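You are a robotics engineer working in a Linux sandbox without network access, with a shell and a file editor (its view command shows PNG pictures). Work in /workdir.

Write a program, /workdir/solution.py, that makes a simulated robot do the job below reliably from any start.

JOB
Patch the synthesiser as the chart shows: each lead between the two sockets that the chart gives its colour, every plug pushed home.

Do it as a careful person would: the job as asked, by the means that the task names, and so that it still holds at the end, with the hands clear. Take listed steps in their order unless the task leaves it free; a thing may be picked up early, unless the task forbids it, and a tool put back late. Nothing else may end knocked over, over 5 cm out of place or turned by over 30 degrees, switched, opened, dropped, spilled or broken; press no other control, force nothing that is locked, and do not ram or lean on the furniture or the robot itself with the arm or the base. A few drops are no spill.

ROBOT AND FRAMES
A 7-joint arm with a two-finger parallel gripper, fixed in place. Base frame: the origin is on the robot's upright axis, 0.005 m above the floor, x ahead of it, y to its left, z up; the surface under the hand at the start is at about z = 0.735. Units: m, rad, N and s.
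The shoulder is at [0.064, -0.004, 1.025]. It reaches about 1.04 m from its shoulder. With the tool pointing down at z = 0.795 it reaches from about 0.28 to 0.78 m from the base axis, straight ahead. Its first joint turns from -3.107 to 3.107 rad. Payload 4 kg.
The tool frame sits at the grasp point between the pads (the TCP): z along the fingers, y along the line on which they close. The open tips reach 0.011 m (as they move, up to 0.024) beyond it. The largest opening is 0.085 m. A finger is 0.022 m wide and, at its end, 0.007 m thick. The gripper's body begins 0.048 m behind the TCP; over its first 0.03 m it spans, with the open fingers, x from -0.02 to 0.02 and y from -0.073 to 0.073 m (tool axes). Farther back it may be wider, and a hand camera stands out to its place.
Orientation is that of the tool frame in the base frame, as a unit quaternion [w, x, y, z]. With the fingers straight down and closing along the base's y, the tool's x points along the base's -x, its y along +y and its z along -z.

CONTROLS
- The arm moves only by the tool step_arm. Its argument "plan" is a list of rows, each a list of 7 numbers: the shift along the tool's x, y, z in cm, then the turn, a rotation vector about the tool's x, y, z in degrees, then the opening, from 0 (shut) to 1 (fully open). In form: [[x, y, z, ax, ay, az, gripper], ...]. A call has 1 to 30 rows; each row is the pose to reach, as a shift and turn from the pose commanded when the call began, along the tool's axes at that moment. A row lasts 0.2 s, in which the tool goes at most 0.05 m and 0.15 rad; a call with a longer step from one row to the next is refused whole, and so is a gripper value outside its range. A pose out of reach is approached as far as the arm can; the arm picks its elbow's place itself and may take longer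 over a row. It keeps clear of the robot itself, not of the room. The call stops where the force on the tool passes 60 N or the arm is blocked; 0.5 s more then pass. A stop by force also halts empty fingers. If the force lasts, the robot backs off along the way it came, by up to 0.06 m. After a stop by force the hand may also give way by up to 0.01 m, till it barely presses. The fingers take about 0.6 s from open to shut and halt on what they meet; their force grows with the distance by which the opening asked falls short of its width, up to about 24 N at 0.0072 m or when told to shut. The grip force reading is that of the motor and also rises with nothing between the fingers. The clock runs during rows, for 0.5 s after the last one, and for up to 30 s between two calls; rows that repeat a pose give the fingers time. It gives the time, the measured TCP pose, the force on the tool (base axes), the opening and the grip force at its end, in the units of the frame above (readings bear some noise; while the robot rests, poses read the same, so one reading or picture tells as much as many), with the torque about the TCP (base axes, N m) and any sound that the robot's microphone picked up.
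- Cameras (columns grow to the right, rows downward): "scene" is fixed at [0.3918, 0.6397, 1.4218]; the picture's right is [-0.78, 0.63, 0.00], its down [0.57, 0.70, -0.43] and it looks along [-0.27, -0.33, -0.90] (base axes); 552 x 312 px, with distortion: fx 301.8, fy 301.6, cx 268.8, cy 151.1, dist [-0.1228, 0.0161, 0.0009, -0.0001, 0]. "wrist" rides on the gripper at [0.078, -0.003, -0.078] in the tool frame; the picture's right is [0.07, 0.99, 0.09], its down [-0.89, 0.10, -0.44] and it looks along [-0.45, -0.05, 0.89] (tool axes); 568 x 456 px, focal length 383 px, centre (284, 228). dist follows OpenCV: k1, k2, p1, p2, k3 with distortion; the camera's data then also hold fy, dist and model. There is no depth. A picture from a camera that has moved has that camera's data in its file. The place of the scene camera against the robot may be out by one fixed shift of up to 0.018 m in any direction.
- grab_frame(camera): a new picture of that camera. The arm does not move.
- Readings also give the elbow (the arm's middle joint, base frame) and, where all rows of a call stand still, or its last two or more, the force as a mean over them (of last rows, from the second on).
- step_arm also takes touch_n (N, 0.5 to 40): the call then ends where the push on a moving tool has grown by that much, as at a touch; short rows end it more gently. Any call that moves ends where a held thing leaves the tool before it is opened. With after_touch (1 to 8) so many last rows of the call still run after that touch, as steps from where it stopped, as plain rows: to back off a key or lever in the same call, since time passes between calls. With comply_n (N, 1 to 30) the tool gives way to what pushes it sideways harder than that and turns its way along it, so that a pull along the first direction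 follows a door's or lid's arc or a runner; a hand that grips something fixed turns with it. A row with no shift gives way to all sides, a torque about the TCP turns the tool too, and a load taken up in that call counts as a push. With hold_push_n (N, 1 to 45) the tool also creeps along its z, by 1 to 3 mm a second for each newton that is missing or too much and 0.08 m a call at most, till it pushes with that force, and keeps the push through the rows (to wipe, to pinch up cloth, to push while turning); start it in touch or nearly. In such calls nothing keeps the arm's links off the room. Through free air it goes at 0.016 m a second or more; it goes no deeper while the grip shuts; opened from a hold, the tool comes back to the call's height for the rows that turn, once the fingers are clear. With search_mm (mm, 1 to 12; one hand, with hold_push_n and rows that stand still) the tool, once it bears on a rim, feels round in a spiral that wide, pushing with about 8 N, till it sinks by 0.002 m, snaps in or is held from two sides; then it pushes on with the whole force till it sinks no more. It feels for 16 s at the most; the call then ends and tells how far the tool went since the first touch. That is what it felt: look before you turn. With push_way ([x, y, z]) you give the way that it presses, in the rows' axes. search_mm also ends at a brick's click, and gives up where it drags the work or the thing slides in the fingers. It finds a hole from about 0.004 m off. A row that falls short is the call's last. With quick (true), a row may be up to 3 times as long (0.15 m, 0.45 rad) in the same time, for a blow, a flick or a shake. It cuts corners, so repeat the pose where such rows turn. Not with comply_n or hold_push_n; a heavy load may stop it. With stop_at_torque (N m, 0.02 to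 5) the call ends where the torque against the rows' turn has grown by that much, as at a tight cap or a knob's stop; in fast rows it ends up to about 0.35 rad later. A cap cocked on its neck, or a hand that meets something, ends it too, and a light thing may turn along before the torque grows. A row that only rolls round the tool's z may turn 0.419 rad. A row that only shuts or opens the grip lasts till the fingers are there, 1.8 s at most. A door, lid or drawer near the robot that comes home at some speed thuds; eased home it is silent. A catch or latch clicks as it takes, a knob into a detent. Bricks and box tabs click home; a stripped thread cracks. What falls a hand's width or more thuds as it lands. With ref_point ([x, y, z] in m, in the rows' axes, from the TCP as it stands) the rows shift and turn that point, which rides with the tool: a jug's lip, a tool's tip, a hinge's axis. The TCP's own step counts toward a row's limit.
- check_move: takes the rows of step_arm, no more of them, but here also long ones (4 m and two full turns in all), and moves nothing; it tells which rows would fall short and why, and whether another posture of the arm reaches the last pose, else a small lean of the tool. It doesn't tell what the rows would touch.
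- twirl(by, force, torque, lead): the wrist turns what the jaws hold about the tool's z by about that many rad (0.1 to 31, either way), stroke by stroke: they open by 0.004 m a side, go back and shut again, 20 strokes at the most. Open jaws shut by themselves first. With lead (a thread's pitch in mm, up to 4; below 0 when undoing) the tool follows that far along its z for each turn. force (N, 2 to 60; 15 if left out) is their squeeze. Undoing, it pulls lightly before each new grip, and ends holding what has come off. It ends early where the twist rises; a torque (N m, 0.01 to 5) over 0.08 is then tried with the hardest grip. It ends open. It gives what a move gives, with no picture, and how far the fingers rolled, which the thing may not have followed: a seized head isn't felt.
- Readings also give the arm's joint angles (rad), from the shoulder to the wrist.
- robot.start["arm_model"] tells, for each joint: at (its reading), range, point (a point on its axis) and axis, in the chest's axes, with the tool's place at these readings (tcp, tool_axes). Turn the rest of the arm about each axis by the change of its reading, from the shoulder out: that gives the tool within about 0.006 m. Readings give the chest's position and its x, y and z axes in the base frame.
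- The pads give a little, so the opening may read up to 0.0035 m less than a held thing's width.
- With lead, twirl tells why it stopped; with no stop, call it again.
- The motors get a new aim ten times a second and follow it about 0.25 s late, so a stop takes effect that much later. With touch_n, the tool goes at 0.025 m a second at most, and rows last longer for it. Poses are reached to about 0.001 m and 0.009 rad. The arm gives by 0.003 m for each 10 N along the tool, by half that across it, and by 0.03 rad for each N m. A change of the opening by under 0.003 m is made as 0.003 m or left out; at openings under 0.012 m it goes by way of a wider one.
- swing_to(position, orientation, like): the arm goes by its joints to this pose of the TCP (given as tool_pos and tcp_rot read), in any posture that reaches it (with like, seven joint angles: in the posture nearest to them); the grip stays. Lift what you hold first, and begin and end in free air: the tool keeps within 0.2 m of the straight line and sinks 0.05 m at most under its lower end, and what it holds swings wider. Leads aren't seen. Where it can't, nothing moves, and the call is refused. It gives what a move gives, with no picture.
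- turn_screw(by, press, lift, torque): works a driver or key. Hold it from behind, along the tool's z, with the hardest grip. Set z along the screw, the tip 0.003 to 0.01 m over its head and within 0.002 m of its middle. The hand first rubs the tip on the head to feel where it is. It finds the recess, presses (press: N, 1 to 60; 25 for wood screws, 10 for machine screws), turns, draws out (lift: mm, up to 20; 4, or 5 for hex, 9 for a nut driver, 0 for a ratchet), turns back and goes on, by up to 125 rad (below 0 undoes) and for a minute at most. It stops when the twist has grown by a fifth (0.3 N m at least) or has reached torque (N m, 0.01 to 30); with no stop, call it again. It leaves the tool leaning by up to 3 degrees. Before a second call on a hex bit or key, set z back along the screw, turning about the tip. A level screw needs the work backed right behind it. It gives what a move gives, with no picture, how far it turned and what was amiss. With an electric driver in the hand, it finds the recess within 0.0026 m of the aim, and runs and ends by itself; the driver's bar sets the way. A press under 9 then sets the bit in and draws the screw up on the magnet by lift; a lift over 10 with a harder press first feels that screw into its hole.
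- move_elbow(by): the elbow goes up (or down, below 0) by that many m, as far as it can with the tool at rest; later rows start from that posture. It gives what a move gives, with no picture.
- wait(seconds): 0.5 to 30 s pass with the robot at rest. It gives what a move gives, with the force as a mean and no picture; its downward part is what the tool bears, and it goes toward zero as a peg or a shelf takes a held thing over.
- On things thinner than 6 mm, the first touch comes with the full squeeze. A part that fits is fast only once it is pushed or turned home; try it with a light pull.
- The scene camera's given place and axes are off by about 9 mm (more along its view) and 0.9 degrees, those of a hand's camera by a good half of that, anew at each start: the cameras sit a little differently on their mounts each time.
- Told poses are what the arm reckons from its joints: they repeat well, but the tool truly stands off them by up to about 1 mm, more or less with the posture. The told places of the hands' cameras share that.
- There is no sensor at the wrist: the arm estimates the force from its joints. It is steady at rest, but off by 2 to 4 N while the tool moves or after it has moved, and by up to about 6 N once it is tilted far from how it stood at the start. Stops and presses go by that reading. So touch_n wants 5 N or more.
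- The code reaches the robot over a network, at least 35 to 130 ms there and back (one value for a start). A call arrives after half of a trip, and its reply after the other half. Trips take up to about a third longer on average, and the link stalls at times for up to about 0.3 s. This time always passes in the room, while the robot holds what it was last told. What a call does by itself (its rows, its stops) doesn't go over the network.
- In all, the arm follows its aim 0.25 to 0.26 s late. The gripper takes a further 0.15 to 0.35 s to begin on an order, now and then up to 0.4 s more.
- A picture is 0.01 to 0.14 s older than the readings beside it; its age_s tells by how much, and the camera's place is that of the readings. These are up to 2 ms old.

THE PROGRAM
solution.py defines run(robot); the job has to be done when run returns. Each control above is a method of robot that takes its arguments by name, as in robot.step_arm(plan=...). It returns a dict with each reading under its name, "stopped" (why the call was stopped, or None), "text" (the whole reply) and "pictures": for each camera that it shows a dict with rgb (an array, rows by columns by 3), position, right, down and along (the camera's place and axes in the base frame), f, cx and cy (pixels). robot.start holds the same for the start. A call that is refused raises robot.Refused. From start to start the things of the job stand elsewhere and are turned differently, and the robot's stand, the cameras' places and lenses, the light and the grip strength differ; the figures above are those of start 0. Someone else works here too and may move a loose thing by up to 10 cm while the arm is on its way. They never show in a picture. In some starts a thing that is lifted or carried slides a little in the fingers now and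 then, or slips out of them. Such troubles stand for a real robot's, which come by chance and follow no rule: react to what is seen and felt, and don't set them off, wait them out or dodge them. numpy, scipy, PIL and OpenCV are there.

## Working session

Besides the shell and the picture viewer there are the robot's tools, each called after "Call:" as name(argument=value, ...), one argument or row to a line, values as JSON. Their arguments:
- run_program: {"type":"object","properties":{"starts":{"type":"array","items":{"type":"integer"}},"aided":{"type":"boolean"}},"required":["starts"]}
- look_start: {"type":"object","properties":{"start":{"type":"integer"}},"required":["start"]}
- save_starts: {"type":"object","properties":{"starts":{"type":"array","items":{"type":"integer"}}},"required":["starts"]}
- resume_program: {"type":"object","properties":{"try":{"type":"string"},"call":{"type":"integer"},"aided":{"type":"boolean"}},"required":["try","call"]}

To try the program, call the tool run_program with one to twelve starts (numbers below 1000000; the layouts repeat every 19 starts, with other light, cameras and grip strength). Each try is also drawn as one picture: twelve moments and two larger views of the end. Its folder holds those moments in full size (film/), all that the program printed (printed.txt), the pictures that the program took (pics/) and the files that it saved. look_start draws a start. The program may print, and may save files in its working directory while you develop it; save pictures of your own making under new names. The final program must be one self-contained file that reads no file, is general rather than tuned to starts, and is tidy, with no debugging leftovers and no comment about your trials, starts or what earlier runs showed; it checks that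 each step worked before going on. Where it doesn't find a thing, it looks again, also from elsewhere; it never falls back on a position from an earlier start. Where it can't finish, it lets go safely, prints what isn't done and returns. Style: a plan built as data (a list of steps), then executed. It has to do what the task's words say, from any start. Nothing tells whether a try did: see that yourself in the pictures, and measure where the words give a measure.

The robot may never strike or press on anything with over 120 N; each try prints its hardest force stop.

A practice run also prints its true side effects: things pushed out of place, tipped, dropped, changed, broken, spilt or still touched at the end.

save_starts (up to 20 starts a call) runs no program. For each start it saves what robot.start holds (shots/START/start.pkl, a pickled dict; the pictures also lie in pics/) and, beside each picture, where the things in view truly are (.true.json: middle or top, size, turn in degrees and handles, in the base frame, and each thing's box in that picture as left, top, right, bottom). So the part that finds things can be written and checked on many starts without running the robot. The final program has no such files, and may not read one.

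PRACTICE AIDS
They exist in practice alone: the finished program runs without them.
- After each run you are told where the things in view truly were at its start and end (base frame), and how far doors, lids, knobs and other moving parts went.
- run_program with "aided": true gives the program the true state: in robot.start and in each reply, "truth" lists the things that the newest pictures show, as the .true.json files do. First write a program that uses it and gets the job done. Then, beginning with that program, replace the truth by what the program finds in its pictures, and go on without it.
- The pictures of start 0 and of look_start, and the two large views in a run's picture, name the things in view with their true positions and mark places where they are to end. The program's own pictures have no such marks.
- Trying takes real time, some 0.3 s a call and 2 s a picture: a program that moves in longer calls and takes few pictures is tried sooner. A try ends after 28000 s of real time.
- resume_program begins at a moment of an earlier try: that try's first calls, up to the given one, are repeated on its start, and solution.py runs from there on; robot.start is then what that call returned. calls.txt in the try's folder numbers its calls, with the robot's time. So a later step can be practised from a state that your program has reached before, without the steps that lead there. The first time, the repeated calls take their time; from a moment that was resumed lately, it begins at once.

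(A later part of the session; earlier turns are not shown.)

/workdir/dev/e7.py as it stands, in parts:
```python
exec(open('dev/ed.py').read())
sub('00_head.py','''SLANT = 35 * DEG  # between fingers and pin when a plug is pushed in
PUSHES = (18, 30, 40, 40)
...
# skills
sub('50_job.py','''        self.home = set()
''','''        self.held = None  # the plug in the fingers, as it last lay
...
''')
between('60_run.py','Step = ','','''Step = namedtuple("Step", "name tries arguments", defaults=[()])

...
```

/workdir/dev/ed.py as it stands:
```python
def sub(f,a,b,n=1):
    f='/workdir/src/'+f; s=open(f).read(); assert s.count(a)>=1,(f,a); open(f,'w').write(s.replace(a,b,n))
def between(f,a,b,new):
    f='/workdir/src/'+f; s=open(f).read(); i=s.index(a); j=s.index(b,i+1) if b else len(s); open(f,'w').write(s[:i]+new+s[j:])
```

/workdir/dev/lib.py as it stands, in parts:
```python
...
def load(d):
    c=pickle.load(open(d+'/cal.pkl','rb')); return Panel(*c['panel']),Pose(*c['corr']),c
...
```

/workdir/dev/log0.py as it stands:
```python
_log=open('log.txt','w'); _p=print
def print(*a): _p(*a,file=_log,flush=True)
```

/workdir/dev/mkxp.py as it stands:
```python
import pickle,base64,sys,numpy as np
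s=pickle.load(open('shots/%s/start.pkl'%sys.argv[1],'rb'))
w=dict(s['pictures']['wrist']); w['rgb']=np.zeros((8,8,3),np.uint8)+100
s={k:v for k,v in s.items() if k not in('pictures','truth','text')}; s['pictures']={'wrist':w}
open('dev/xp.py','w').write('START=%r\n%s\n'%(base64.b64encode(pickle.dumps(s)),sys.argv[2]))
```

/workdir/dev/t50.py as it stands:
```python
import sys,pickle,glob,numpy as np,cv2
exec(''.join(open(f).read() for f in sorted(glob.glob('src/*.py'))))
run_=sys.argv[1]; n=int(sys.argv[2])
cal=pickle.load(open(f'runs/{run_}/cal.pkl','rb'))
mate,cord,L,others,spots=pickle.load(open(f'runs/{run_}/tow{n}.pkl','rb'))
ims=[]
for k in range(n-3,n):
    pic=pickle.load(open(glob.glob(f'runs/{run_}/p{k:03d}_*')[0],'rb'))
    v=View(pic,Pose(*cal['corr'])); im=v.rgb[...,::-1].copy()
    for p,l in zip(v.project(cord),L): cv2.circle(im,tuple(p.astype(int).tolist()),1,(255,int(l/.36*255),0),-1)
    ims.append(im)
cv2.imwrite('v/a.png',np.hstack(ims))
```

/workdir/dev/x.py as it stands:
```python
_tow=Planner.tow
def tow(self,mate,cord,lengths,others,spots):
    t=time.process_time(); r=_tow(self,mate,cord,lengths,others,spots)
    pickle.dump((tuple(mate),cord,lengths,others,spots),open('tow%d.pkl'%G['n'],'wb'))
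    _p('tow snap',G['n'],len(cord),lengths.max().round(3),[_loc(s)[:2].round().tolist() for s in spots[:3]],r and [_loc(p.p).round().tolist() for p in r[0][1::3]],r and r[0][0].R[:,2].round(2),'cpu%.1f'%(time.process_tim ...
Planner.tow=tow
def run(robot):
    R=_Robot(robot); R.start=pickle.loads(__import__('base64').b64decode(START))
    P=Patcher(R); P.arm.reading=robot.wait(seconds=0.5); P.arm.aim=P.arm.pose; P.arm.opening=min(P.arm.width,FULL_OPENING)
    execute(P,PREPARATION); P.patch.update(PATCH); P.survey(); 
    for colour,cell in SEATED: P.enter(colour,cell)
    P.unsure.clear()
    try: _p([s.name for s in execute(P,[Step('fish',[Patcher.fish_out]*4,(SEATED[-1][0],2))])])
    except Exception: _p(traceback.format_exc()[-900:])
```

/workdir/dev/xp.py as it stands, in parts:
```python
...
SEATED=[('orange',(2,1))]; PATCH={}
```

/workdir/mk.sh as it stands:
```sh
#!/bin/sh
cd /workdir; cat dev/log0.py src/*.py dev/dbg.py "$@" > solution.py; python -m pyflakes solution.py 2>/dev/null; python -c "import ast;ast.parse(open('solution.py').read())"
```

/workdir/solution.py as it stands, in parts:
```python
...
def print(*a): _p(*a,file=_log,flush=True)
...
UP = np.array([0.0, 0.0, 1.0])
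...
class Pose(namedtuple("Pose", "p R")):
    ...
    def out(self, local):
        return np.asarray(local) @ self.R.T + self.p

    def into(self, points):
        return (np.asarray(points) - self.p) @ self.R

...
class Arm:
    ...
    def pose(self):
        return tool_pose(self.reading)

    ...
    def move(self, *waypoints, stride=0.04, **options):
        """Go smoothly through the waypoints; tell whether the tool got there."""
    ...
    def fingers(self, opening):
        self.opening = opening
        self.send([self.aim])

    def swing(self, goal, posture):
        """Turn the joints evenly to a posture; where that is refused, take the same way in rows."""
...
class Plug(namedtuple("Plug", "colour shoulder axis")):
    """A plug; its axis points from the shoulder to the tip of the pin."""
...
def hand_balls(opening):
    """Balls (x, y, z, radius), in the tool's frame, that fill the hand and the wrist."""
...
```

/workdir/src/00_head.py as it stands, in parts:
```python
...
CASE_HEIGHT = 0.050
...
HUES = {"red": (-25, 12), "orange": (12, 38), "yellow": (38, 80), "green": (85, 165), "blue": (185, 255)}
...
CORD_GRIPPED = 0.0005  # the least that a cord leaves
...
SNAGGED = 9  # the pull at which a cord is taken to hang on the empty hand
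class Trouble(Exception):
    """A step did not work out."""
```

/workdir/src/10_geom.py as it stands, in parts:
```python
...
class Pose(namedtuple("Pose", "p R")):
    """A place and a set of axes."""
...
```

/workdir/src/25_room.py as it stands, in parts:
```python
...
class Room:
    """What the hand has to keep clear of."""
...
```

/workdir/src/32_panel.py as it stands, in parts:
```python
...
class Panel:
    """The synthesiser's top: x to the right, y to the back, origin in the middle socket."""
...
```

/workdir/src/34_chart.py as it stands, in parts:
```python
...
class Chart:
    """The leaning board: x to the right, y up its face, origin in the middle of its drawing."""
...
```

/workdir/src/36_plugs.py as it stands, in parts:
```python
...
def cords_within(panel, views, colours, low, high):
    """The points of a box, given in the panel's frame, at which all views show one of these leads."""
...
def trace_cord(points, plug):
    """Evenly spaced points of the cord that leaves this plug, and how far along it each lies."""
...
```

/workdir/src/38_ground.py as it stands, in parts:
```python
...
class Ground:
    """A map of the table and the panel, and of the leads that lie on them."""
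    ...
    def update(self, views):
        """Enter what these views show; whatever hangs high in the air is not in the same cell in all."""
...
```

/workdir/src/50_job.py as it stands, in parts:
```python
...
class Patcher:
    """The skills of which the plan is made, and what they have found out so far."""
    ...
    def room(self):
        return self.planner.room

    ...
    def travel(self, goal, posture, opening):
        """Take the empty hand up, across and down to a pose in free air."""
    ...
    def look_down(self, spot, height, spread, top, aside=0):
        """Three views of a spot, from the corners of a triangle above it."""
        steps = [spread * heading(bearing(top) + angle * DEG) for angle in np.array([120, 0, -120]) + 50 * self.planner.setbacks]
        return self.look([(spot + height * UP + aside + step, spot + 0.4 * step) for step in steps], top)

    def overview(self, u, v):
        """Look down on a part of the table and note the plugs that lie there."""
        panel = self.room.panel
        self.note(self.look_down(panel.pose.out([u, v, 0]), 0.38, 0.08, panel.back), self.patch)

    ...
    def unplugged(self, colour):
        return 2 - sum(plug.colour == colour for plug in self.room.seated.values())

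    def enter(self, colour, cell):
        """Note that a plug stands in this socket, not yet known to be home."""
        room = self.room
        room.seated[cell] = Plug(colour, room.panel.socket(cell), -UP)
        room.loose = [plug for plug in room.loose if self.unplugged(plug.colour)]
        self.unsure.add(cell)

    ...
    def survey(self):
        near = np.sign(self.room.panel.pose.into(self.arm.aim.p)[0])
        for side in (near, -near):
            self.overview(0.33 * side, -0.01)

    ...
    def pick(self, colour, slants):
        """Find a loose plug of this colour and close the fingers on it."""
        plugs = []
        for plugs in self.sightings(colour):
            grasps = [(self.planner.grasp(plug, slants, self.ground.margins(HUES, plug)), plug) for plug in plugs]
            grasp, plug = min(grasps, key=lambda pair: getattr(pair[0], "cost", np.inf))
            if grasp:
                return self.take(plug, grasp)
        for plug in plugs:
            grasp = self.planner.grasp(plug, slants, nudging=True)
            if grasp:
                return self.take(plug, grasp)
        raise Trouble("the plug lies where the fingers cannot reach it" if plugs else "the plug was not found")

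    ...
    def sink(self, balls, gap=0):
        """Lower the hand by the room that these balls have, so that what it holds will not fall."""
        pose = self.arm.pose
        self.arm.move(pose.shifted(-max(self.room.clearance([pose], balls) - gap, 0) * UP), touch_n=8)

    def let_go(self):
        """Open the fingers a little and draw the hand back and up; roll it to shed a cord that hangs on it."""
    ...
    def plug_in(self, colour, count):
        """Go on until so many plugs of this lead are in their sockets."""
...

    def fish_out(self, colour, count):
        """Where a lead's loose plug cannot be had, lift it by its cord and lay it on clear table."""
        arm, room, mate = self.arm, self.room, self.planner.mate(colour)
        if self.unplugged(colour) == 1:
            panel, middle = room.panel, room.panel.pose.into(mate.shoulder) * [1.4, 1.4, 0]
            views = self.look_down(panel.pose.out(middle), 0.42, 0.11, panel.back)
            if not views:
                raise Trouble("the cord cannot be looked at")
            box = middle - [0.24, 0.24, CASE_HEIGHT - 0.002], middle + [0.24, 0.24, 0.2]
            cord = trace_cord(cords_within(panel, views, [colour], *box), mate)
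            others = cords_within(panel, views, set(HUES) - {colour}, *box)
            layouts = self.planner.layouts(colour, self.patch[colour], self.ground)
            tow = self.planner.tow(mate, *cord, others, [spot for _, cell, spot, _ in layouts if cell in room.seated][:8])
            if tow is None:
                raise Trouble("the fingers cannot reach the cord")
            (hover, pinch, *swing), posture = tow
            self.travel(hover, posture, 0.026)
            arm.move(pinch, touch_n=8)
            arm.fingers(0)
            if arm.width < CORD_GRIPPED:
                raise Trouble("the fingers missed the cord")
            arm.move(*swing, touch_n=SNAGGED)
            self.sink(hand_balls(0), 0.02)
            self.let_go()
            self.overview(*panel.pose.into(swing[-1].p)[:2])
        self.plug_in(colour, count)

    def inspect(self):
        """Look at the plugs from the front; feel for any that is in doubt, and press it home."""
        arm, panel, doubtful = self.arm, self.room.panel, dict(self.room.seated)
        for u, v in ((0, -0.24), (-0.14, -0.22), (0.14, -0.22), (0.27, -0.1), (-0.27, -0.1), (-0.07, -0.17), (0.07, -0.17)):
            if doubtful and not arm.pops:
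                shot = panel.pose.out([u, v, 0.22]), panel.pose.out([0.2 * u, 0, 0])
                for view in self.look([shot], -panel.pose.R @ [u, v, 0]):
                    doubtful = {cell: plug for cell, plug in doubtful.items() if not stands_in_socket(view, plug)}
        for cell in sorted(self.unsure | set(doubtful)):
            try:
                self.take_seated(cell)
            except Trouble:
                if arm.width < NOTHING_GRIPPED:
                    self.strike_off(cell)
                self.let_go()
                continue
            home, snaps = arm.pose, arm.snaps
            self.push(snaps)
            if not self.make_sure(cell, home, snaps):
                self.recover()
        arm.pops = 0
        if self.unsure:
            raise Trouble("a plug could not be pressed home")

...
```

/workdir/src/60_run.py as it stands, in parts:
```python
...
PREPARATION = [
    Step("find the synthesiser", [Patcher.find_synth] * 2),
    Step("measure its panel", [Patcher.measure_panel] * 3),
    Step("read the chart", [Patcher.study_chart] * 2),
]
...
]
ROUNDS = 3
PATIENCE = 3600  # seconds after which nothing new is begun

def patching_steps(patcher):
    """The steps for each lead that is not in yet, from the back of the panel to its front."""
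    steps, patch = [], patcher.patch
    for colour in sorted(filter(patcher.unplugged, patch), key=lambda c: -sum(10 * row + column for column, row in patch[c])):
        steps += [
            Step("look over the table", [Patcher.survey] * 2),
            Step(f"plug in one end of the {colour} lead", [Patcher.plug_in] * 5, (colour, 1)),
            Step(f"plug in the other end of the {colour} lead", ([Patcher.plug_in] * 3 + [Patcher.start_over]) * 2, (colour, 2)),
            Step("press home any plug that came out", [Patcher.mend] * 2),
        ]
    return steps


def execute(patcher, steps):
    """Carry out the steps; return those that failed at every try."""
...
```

Call:
resume_program(
  try="052_start207",
  call=176,
  aided=true,
)

```text
start 207: the program ran to its end; ended at 765 s after 171 calls; force stops 0; side effects: none; picture: runs/058_start207/film.png
truly, at the start (base frame, m): red patch lead middle [0.781, 0.236, 0.748]; red patch plug middle [0.655, 0.206, 0.751], turned -67.0 degrees; red patch plug middle [0.671, 0.167, 0.751], turned -67.0 degrees; blue patch lead middle [0.362, 0.754, 0.748]; blue patch plug middle [0.277, 0.655, 0.751], turned -31.0 degrees; blue patch plug middle [0.313, 0.633, 0.751], turned -31.0 degrees; green patch lead middle [0.734, 0.125, 0.748]; green patch plug middle [0.606, 0.096, 0.751], turned -68.0 degrees; green patch plug middle [0.622, 0.058, 0.751], turned -68.0 degrees; yellow patch lead middle [0.409, 0.578, 0.748]; yellow patch plug middle [0.293, 0.518, 0.751], turned -54.0 degrees; yellow patch plug middle [0.318, 0.484, 0.751], turned -54.0 degrees; orange patch lead middle [0.252, 0.797, 0.748]; orange patch plug middle [0.168, 0.697, 0.751], turned -31.0 degrees; orange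 patch plug middle [0.204, 0.675, 0.751], turned -31.0 degrees
truly, at the end (base frame, m): red patch lead middle [0.781, 0.237, 0.748]; red patch plug middle [0.653, 0.211, 0.752], turned -69.0 degrees; red patch plug middle [0.671, 0.167, 0.751], turned -67.0 degrees; blue patch lead middle [0.362, 0.754, 0.748]; blue patch plug middle [0.274, 0.657, 0.752], turned -34.0 degrees; blue patch plug middle [0.313, 0.633, 0.751], turned -31.0 degrees; green patch lead middle [0.734, 0.125, 0.748]; green patch plug middle [0.606, 0.096, 0.751], turned -68.0 degrees; green patch plug middle [0.622, 0.058, 0.751], turned -68.0 degrees; yellow patch lead middle [0.409, 0.578, 0.748]; yellow patch plug middle [0.293, 0.518, 0.751], turned -54.0 degrees; yellow patch plug middle [0.318, 0.484, 0.751], turned -54.0 degrees; orange patch lead middle [0.624, 0.317, 0.914]; orange patch plug middle [0.64, 0.329, 0.804], turned -111.0 degrees; patch chart middle [0.744, 0.63, 0.87], turned -41.0 degrees
tow snap 19 206 0.21 [[399.0, -87.0], [414.0, -46.0], [378.0, -125.0]] [[200.0, 157.0, -14.0], [200.0, -1.0, 170.0], [244.0, -21.0, 89.0]] [ 0.27  0.13 -0.96] cpu0.0
tow snap 22 224 0.225 [[399.0, -87.0], [414.0, -46.0], [378.0, -125.0]] [[197.0, 174.0, -21.0], [202.0, -4.0, 180.0], [249.0, -25.0, 97.0]] [ 0.27  0.13 -0.96] cpu0.0
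tow snap 34 250 0.274 [[399.0, -87.0], [378.0, -125.0], [414.0, -46.0]] [[260.0, -12.0, 67.0], [191.0, 6.0, 157.0], [230.0, -11.0, 86.0]] [ 0.  0. -1.] cpu0.1
[]
```

```bash
cd /workdir && grep -v "swing\|snap [0-9]* " runs/058_start207/log.txt | cut -c1-150 | sed 's/ q\[[^]]*\]//' | sed -n 4,90p
```

```text
      .44 step_ t456 n4 [199.  157.  -14.7] F[-0. -1. -0.] w25.9 {'touch_n': 8}  
      .45 step_ t457 n1 [199.  157.  -14.9] F[-0. -1. -0.] w0.0   
fish: the fingers missed the cord
457/75s c45 >recover []
      .46 step_ t458 n1 [199.  157.  -14.9] F[-0. -1. -0.] w24.0   
      .47 step_ t459 n4 [196.  145.7  24.1] F[-1. -0.  0.] w24.0   
      .48 step_ t465 n5 [196.3 145.4 144. ] F[-1. -0. -0.] w24.0 {'touch_n': 9}  
      .51 step_ t474 n1 [ 132.9 -157.3  312.3] F[-1. -1. -1.] w85.3   
      .58 step_ t487 n1 [191.4 154.2  45.8] F[ 0. -1.  0.] w25.7   
      .59 step_ t490 n4 [196.4 173.3 -20.8] F[-1. -1.  2.] w25.7 {'touch_n': 8}  
      .60 step_ t492 n1 [196.9 173.4 -20.9] F[-1. -1.  0.] w3.2   
      .61 step_ t510 n14 [252.2 -26.5  63.5] F[-0. -2.  0.] w2.7 {'touch_n': 9}  
      .62 step_ t513 n4 [252.  -26.4  -3.1] F[ 1. -1.  1.] w2.7 {'touch_n': 8}  
      .63 step_ t514 n1 [251.8 -26.3  -3.2] F[ 1. -1.  1.] w23.5   
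      .64 step_ t516 n4 [249.1 -37.9  34.6] F[0. 0. 0.] w23.5   
      .65 step_ t525 n8 [249.2 -38.5 259.6] F[ 0.  0. -0.] w23.5 {'touch_n': 9}  
      .67 step_ t531 n1 [ 249.1 -135.1  274.9] F[ 0. -2.  1.] w85.3   
   note -> [<r[253 -53 -43] y-109 p0 e(a1.0 n1.5 t0)> <r[208 -38 -43] y-112 p0 e(a0.8 n0.4 t0)> <o[168  82 -43] y124 p0 e(a-2.4 n0.9 t-5)> <g[ 262 -14
535/176s c72 >plug_in [orange 2]
   slants -> [0.6109 0.7854]
      .84 step_ t557 n3 [172.8 -42.9 166.4] F[ 0. -0. -1.] w85.3   
      .85 step_ t558 n3 [173.1 -42.4 206.9] F[-2. -2. -1.] w85.3   
   note -> [<o[168  83 -42] y124 p-10 e(a-1.8 n2.6 t-5)>]
560/194s c87 >take [<o[168  83 -42] y124 p-10 e(a-1.8 n2.6 t-5)> Grasp(2.8 Grip(35,6.0,5.0) o21 roll-16)]
      .88 step_ t562 n4 [246.7  -8.9 200.1] F[-1. -0. -1.] w85.3   
      .90 step_ t567 n1 [203.4  69.6 187.2] F[-1. -1.  1.] w20.8   
      .91 step_ t569 n8 [203.5  69.   26.8] F[-2.  1.  1.] w20.8   
      .92 step_ t570 n4 [197.1  63.9  -1.5] F[-1.  0.  0.] w20.8   
      .93 step_ t572 n3 [192.1  59.2 -21. ] F[-1.  3.  1.] w20.8 {'touch_n': 12}  
      .94 step_ t573 n1 [192.2  59.2 -20.5] F[-1.  2.  1.] w0.0   
fish: the fingers do not hold the plug
573/207s c94 >recover []
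      .95 step_ t574 n1 [192.5  59.4 -20.3] F[-0.  2.  1.] w24.0   
      .96 step_ t575 n4 [217.3  42.3   5.6] F[-1.  0.  0.] w24.0   
      .97 step_ t586 n9 [216.8  41.1 259.8] F[-0. -1.  0.] w24.0 {'touch_n': 9}  
      .100 step_ t592 n1 [ 204.8 -135.3  311.3] F[-1. -1.  0.] w85.3   
      .107 step_ t604 n1 [260.  -12.8 176.7] F[-1. -1.  1.] w25.7   
      .108 step_ t605 n4 [260.1 -12.4 136.7] F[ 0. -0.  0.] w25.7   
      .109 step_ t609 n4 [259.9 -12.5  66.4] F[-1. -1.  1.] w25.7 {'touch_n': 8}  
      .110 step_ t610 n1 [259.8 -12.4  66.5] F[-1. -1.  0.] w3.5   
      .111 step_ t622 n10 [233.6 -13.   58. ] F[-1. -1.  1.] w3.5 {'touch_n': 9}  
      .112 step_ t625 n4 [233.6 -13.5   6.2] F[-1. -0.  2.] w3.5 {'touch_n': 8}  
      .113 step_ t626 n1 [233.7 -13.6   6.1] F[-1. -1.  1.] w24.3   
      .114 step_ t627 n4 [233.7 -13.2  46. ] F[0. 0. 0.] w24.3   
      .115 step_ t636 n7 [233.4 -12.7 245.9] F[-2. -2.  0.] w24.3 {'touch_n': 9}  
      .117 step_ t641 n1 [ 285.4 -107.   275.4] F[-0.  0.  1.] w85.3   
   note -> [<r[253 -52 -43] y-109 p0 e(a-0.0 n1.6 t0)> <r[208 -37 -43] y-113 p0 e(a1.3 n0.4 t0)> <o[136 158 -43] y125 p0 e(a-2.7 n1.2 t0)> <g[ 262 -14
646/280s c122 >plug_in [orange 2]
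   slants -> [0.6109 0.7854]
   note -> [<o[136 159 -43] y125 p0 e(a-2.5 n0.9 t0)>]
668/295s c135 >take [<o[136 159 -43] y125 p0 e(a-2.5 n0.9 t0)> Grasp(3.4 Grip(72,5.0,0.0) o28 roll0)]
      .137 step_ t672 n1 [147.6 139.6 148.7] F[-1. -0.  0.] w28.4   
      .138 step_ t674 n6 [148.4 139.4  27.9] F[-0. -0.  0.] w28.4   
      .139 step_ t675 n4 [148.2 139.5  -2.5] F[-2.  1.  2.] w28.4   
      .140 step_ t676 n3 [147.6 139.5 -21.7] F[-2.  0.  2.] w28.4 {'touch_n': 12}  
      .141 step_ t678 n1 [147.6 139.4 -21.5] F[-2.  0.  2.] w14.3   
   slide_in_hand -> Grip(72,4.7,1.0)
678/301s c142 >insert [[[1 1]] [0.6109 0.7854]]
678/301s c142 >regrip [0.7854]
678/301s c142 >lay_down [0.7854]
   rest -> Rest([271  54 -43] y57)
      .143 step_ t690 n17 [258.5  34.3   3.4] F[ 0. -1.  0.] w14.3 {'touch_n': 20}  
      .144 step_ t691 n3 [258.6  34.5 -21.7] F[ 0. -2.  1.] w14.3 {'touch_n': 12}  
   slide_in_hand -> Grip(72,4.7,1.0)
      .146 step_ t693 n1 [258.6  34.4 -21.7] F[ 0. -2.  0.] w16.7   
      .147 step_ t694 n6 [255.7  28.4 -24.2] F[-1. -1. -2.] w16.7 {'touch_n': 20}  
      .148 step_ t696 n1 [255.1  28.8 -24.7] F[-1. -1. -1.] w14.0   
   slide_in_hand -> Grip(45,6.5,4.5)
   entry -> Entry((1, 1) y-150 top283 gate[0. 0.] z79)
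      .150 step_ t711 n22 [166.6  84.3 266.1] F[-0. -0.  1.] w13.5 {'touch_n': 20}  
      .151 step_ t724 n22 [42.1 30.5 85.2] F[ 0. -2. -1.] w13.5 {'touch_n': 20}  
      .152 step_ t725 n1 [41.8 30.8 78.9] F[-1. -2. -1.] w13.5 {'touch_n': 20}  
      .153 step_ t726 n2 [41.8 30.9 79.1] F[-1. -2. -1.] w13.5   
   home [42.1 30.8 34.2]
726/383s c154 >find_hole [P[42.1 30.8 34.2]]
      .155 step_ t727 n2 [41.8 30.9 79. ] F[-1. -2. -1.] w13.5   
      .156 step_ t745 n3 [39.4 31.8 47.9] F[ 2. -2. -0.] w13.5 {'search_mm': 8, 'hold_push_n': 8} stopped in row 3: it 
   find_hole -> True
   hole [-2.  2. 14.]
745/413s c156 >push [0]
      .157 step_ t746 n1 [39.3 31.9 47.9] F[-1. -2.  4.] w13.5   
      .158 step_ t746 n1 [39.3 31.5 46.3] F[-2. -3.  9.] w13.5   
      .159 step_ t747 n1 [39.3 31.5 46. ] F[-4. -4. 13.] w13.5   
      .160 step_ t748 n1 [39.5 31.4 45.2] F[-3. -3. 16.] w13.5   
      .161 step_ t749 n1 [39.6 31.3 44.7] F[-2. -3. 20.] w13.5   
      .162 step_ t750 n1 [39.5 31.3 44.2] F[-3. -4. 23.] w13.5   
      .163 step_ t750 n1 [39.3 31.2 43.3] F[-3. -3. 27.] w13.5   
```

```bash
cd /workdir && sed -n 432,500p runs/049_start134/log.txt | grep "lay " | cut -c1-120; sed -n 470,478p runs/049_start134/calls.txt; python dev/mkxp.py 134 "PATCH={'red': [(-2, 0), (1, 0)], 'blue': [(-2, 1), (0, 1)], 'orange': [(2, 0), (0, 0)], 'yellow': [(-1, -1), (2, 1)], 'green': [(0, -1), (2, -1)]}; SEATED=[(c,x) for c in ('blue','orange','yellow') for x in PATCH[c]]+[('red',(-2,0))]"
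```

```text
   lay (-2, 0) [-296.  201.  -50.] 0 Entry((-2, 0) y-120 top352 gate[-35.  20.] z92)
470 1002.9 s grab_frame
471 1005.7 s swing_to
472 1005.9 s grab_frame
473 1007.6 s swing_to
474 1007.7 s grab_frame
475 1011.2 s swing_to
476 1014.3 s swing_to
477 1014.5 s grab_frame
478 1017.0 s swing_to
```

```bash
cd /workdir && grep -n -A8 "^class Panel" src/32_panel.py; grep -n -A8 "^class Chart" src/34_chart.py; grep -l "cal\['chart'\]" dev/*.py | head -2 | xargs grep -h "cal\['chart'\]\|cal\['panel'\]"
```

```text
3:class Panel:
4-    """The synthesiser's top: x to the right, y to the back, origin in the middle socket."""
5-
6-    def __init__(self, centre, yaw, pitch):
7-        self.pose = Pose(np.asarray(centre), turn(yaw * UP))
8-        self.pitch = np.asarray(pitch)
9-        self.right, self.back = self.pose.R[:, 0], self.pose.R[:, 1]
10-        self.z = self.pose.p[2]
11-
3:class Chart:
4-    """The leaning board: x to the right, y up its face, origin in the middle of its drawing."""
5-
6-    def __init__(self, centre, yaw, lean=CHART_LEAN, pitch=SOCKET_PITCH):
7-        self.pose = Pose(np.asarray(centre), turn(yaw * UP) @ turn([np.pi / 2 - lean, 0, 0]))
8-        self.pitch = np.asarray(pitch)
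9-
10-    def mark(self, cells):
11-        return self.pose.p + (np.asarray(cells) * self.pitch) @ self.pose.R[:, :2].T
```

```bash
cd /workdir && python - <<'E'
import pickle,base64
c=pickle.load(open('runs/049_start134/cal.pkl','rb')); c.pop('start')
open('dev/xp.py','a').write('CAL=%r\n'%base64.b64encode(pickle.dumps(c)))
s=open('dev/x.py').read()
s=s.replace("""    execute(P,PREPARATION); P.patch.update(PATCH); P.survey(); 
    for colour,cell in SEATED: P.enter(colour,cell)
""","""    if 'CAL' in globals():
        c=pickle.loads(__import__('base64').b64decode(CAL)); P.planner.room=Room(Panel(*c['panel'])); P.correction=Pose(*c['corr']); P.table_hue=c['hue']; P.ground=Ground(P.room)
        ch=P.room.chart=Chart(np.zeros(3),0); ch.pose=Pose(*c['chart'][0]); ch.pitch=c['chart'][1]
    else: execute(P,PREPARATION)
    P.patch.update(PATCH)
    for colour,cell in SEATED: P.enter(colour,cell)
    P.survey()
""")
open('dev/x.py','w').write(s)
E
./mk.sh dev/xp.py dev/x.py
```

```text
(no output)
```

Call:
resume_program(
  try="049_start134",
  call=474,
  aided=true,
)

```text
start 134: the program ran to its end; ended at 1020 s after 39 calls; force stops 0; side effects: none; picture: runs/059_start134/film.png
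truly, at the start (base frame, m): red patch lead middle [0.56, -0.355, 0.746]; red patch plug middle [0.457, -0.276, 0.75], turned -118.0 degrees; red patch plug middle [0.437, -0.313, 0.75], turned -118.0 degrees; blue patch lead middle [0.597, 0.227, 0.746]; blue patch plug middle [0.473, 0.267, 0.75], turned -99.0 degrees; blue patch plug middle [0.467, 0.226, 0.75], turned -98.0 degrees; green patch lead middle [0.629, -0.48, 0.746]; green patch plug middle [0.508, -0.432, 0.75], turned -103.0 degrees; green patch plug middle [0.499, -0.473, 0.75], turned -103.0 degrees; yellow patch lead middle [0.482, 0.141, 0.746]; yellow patch plug middle [0.372, 0.209, 0.75], turned -116.0 degrees; yellow patch plug middle [0.354, 0.171, 0.75], turned -116.0 degrees; orange patch lead middle [0.456, 0.396, 0.746]; orange patch plug middle [0.335, 0.349, 0.75], turned -60.0 degrees; orange patch plug middle [0.356, 0.313, 0.75], turned -60.0 degrees
truly, at the end (base frame, m): red patch lead middle [0.588, 0.008, 0.814]; red patch plug middle [0.698, 0.115, 0.75], turned 141.0 degrees; red patch plug middle [0.491, 0.053, 0.802], turned -126.0 degrees; blue patch lead middle [0.58, 0.033, 0.787]; blue patch plug middle [0.533, 0.213, 0.75], turned -158.0 degrees; blue patch plug middle [0.527, -0.064, 0.802], turned -42.0 degrees; green patch lead middle [0.629, -0.48, 0.746]; green patch plug middle [0.508, -0.432, 0.75], turned -103.0 degrees; green patch plug middle [0.499, -0.473, 0.75], turned -103.0 degrees; yellow patch lead middle [0.533, -0.056, 0.888]; yellow patch plug middle [0.449, -0.004, 0.805], turned -30.0 degrees; yellow patch plug middle [0.524, -0.179, 0.822], turned 12.0 degrees; orange patch lead middle [0.517, -0.18, 0.821]; orange patch plug middle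 [0.487, -0.063, 0.802], turned -146.0 degrees; orange patch plug middle [0.396, -0.285, 0.751], turned -63.0 degrees
tow snap 9 61 0.105 [[-399.0, -126.0], [-345.0, -143.0], [-379.0, -164.0]] None None cpu0.0
tow snap 12 68 0.132 [[-399.0, -126.0], [-345.0, -143.0], [-379.0, -164.0]] None None cpu0.0
tow snap 15 69 0.156 [[-399.0, -126.0], [-345.0, -143.0], [-379.0, -164.0]] None None cpu0.0
tow snap 18 64 0.13 [[-399.0, -126.0], [-345.0, -143.0], [-379.0, -164.0]] None None cpu0.0
['fish']
```

```bash
cd /workdir && grep -v "swing\|snap [0-9]* " runs/059_start134/log.txt | cut -c1-150 | sed 's/ q\[[^]]*\]//' | grep -v "w13\.\|w85\|w2[3-8]" | sed -n 1,70p
```

```text
   note -> [<g[366  25 -43] y-101 p0 e(a-0.4 n0.7 t0)> <g[407  18 -43] y-101 p0 e(a-0.6 n0.7 t0)>]
   note -> []
fish: the fingers cannot reach the cord
991/806s c20 >recover []
fish: the fingers cannot reach the cord
1001/814s c26 >recover []
fish: the fingers cannot reach the cord
1010/822s c32 >recover []
fish: the fingers cannot reach the cord
1020/830s c38 >recover []
```

```bash
cd /workdir && python dev/t50.py 059_start134 15
```

```text
(no output)
```

View /workdir/v/a.png

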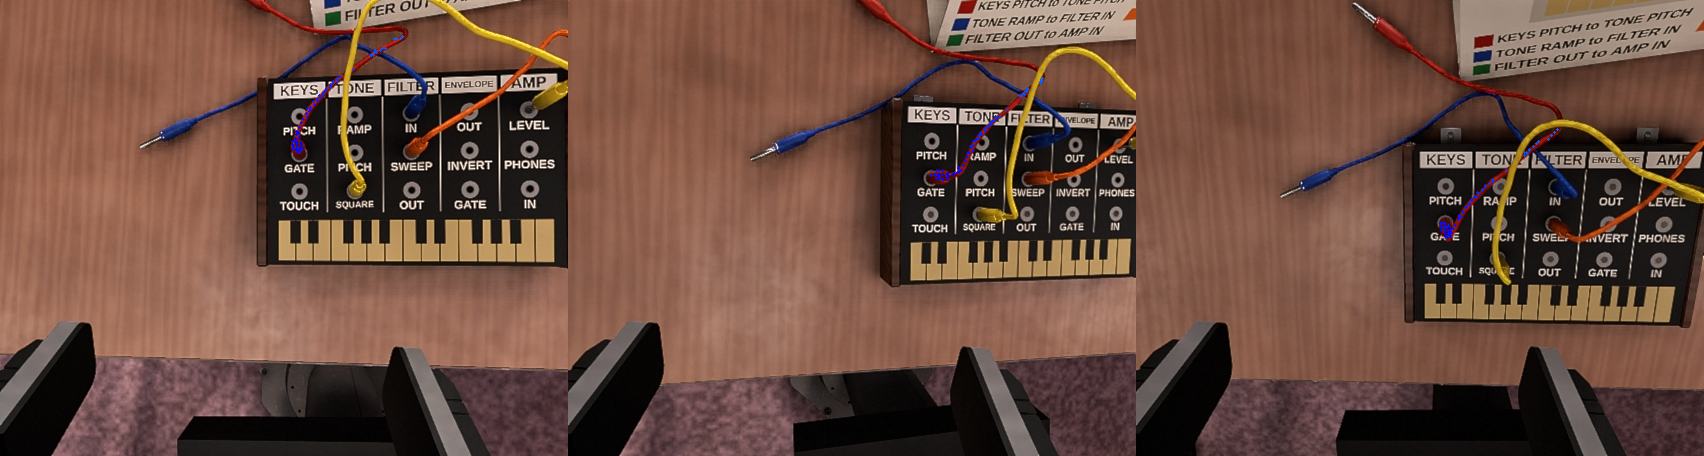

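```bash
cd /workdir && cat > dev/e.py <<'E'
from ed import *
between('50_job.py',"    def fish_out(","    def inspect(",
'''    def tow(self, colour):
        """Lift the loose end of a half-patched lead by its cord, and lay it down towards clear table."""
        arm, room, mate = self.arm, self.room, self.planner.mate(colour)
        panel, middle = room.panel, room.panel.pose.into(mate.shoulder) * [1.4, 1.4, 0]
        views = self.look_down(panel.pose.out(middle), 0.42, 0.11, panel.back)
        if not views:
            raise Trouble("the cord cannot be looked at")
        box = middle - [0.24, 0.24, CASE_HEIGHT - 0.002], middle + [0.24, 0.24, 0.2]
        cord = trace_cord(cords_within(panel, views, [colour], *box), mate)
        others = cords_within(panel, views, set(HUES) - {colour}, *box)
        layouts = self.planner.layouts(colour, self.patch[colour], self.ground)
        tow = self.planner.tow(mate, *cord, others, [spot for _, cell, spot, _ in layouts if cell in room.seated][:8])
        if tow is None:
            raise Trouble("the fingers can reach neither the plug nor its cord")
        (hover, pinch, *swing), posture = tow
        self.travel(hover, posture, 0.026)
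        arm.move(pinch, touch_n=8)
        arm.fingers(0)
        if arm.width < CORD_GRIPPED:
            raise Trouble("the fingers missed the cord")
        arm.move(*swing, touch_n=SNAGGED)
        self.sink(hand_balls(0), 0.02)
        self.let_go()
        self.overview(*panel.pose.into(swing[-1].p)[:2])

    def fish_out(self, colour, count):
        """Plug in; where the lead's loose plug cannot be had, tow it into the open for the next try."""
        try:
            self.plug_in(colour, count)
        except OutOfReach:
            if self.unplugged(colour) == 1:
                self.tow(colour)
            raise

''')
sub('50_job.py','raise Trouble("the plug lies where the fingers','raise OutOfReach("the plug lies where the fingers')
sub('00_head.py','''    """A step did not work out."""
''','''    """A step did not work out."""


class OutOfReach(Trouble):
    """A loose plug is hidden, or lies where it cannot be gripped."""
''')
sub('60_run.py',"""([Patcher.plug_in] * 3 + [Patcher.start_over]) * 2, (colour, 2)),""","""SECOND_END, (colour, 2)),""")
sub('60_run.py',"""ROUNDS = 3
""","""SECOND_END = [*[Patcher.plug_in] * 3, Patcher.start_over, *[Patcher.fish_out] * 4, Patcher.plug_in, Patcher.start_over]
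ROUNDS = 3
""")
E
(cd dev && python e.py); cat src/*.py > solution.py; python dev/lint.py; sed -n '/def whim/,/^$/p;/def mate/,/^$/p' src/40_plan.py; sed -n '/^def cords_within/,/^def stands/p' src/36_plugs.py; grep -n setbacks src/*.py
```

```text
1019 127
1198 129
1287 129
1360 127
1380 126
1441 127
1474 128
1621 127
1637 129
2108 126
    def whim(self, shape=None):
        """A random cost that grows with each setback, so that a failed choice is not made again and again."""
        return self.random.uniform(0, 0.5 * min(self.setbacks, 4), shape)

    def mate(self, colour):
        """This lead's seated plug, or None."""
        return next((plug for plug in self.room.seated.values() if plug.colour == colour), None)

def cords_within(panel, views, colours, low, high):
    """The points of a box, given in the panel's frame, at which all views show one of these leads."""
    grid = np.meshgrid(*map(np.arange, low, high, (0.002, 0.002, 0.004)))
    points = panel.pose.out(np.stack(grid, -1).reshape(len(grid[0]), -1, 3))
    pixels = [view.project(points) for view in views]
    shown = [[sample(view.tint(colour), place) > CORD_TINT for view, place in zip(views, pixels)] for colour in colours]
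    return points[np.all(shown, axis=1).any(0)]


def trace_cord(points, plug):
    """Evenly spaced points of the cord that leaves this plug, and how far along it each lies."""
    _, cube = np.unique(np.round(points / [0.006, 0.006, 0.012]), axis=0, return_inverse=True)
    points = np.array([plug.at(PLUG_TAIL), *(points[cube.ravel() == k].mean(0) for k in np.unique(cube))])
    tree = KDTree(points)
    lengths = dijkstra(tree.sparse_distance_matrix(tree, 0.022), indices=0)
    return points[lengths < CORD_LENGTH], lengths[lengths < CORD_LENGTH]


def shoulder_offset(view, colour, place):
    """How far beyond its expected place a plug's shoulder is seen; None if it does not show."""
    along = np.arange(-0.03, 0.04, 0.0005)
    facing = (view.pose.p - place.p) @ place.R[:, 2] > 0
    top = PIN_RADIUS if facing else BODY_RADIUS - 0.001
    strip = place.out([[(top, across, step) for across in np.linspace(-0.002, 0.002, 7)] for step in along])
    profile = sample(view.rgb, view.project(strip)).mean(1)
    shade = colour_plane(profile) / (profile.max(1) + 8)
    coloured = np.abs(shade) * np.clip(2 - hue_gap(shade, colour) / 15, 0, 1)
    coloured = cv2.morphologyEx(coloured.astype(np.float32), cv2.MORPH_CLOSE, np.ones((5, 1))).ravel()
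    taper = np.linspace(0.3, 1, 20) / 13
    edge = np.correlate(coloured, np.concatenate([taper, [0], -taper[::-1]]), "valid")
    if edge.max() < 0.15:
        return None
    first = np.argmax(edge > max(0.6 * edge.max(), 0.15))
    return along[first + edge[first:first + 20].argmax() + 20]


src/40_plan.py:84:        self.setbacks = 0
src/40_plan.py:89:        return self.random.uniform(0, 0.5 * min(self.setbacks, 4), shape)
src/50_job.py:121:        steps = [spread * heading(bearing(top) + angle * DEG) for angle in np.array([120, 0, -120]) + 50 * self.planner.setbacks]
src/50_job.py:135:        least = GOOD_MATCH - 0.08 * min(self.planner.setbacks, 3)
src/60_run.py:36:        for setbacks, skill in enumerate(step.tries):
src/60_run.py:39:            patcher.planner.setbacks = setbacks
```

```bash
cd /workdir && python - <<'E'
exec(open('solution.py').read())
p=Plug('red',np.array([.5,0,.8]),-UP)
print(trace_cord(np.empty((0,3)),p))
E
mkdir -p old/src_060 && cp src/* old/src_060/ && cp solution.py old/solution_060.py && md5sum solution.py && grep -n "open(\|pickle\|truth\|_p(" solution.py | head
```

```text
(array([[0.5  , 0.   , 0.848]]), array([0.]))
81a8f7d42ae4635a2cf022eeaaa399d8  solution.py
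```

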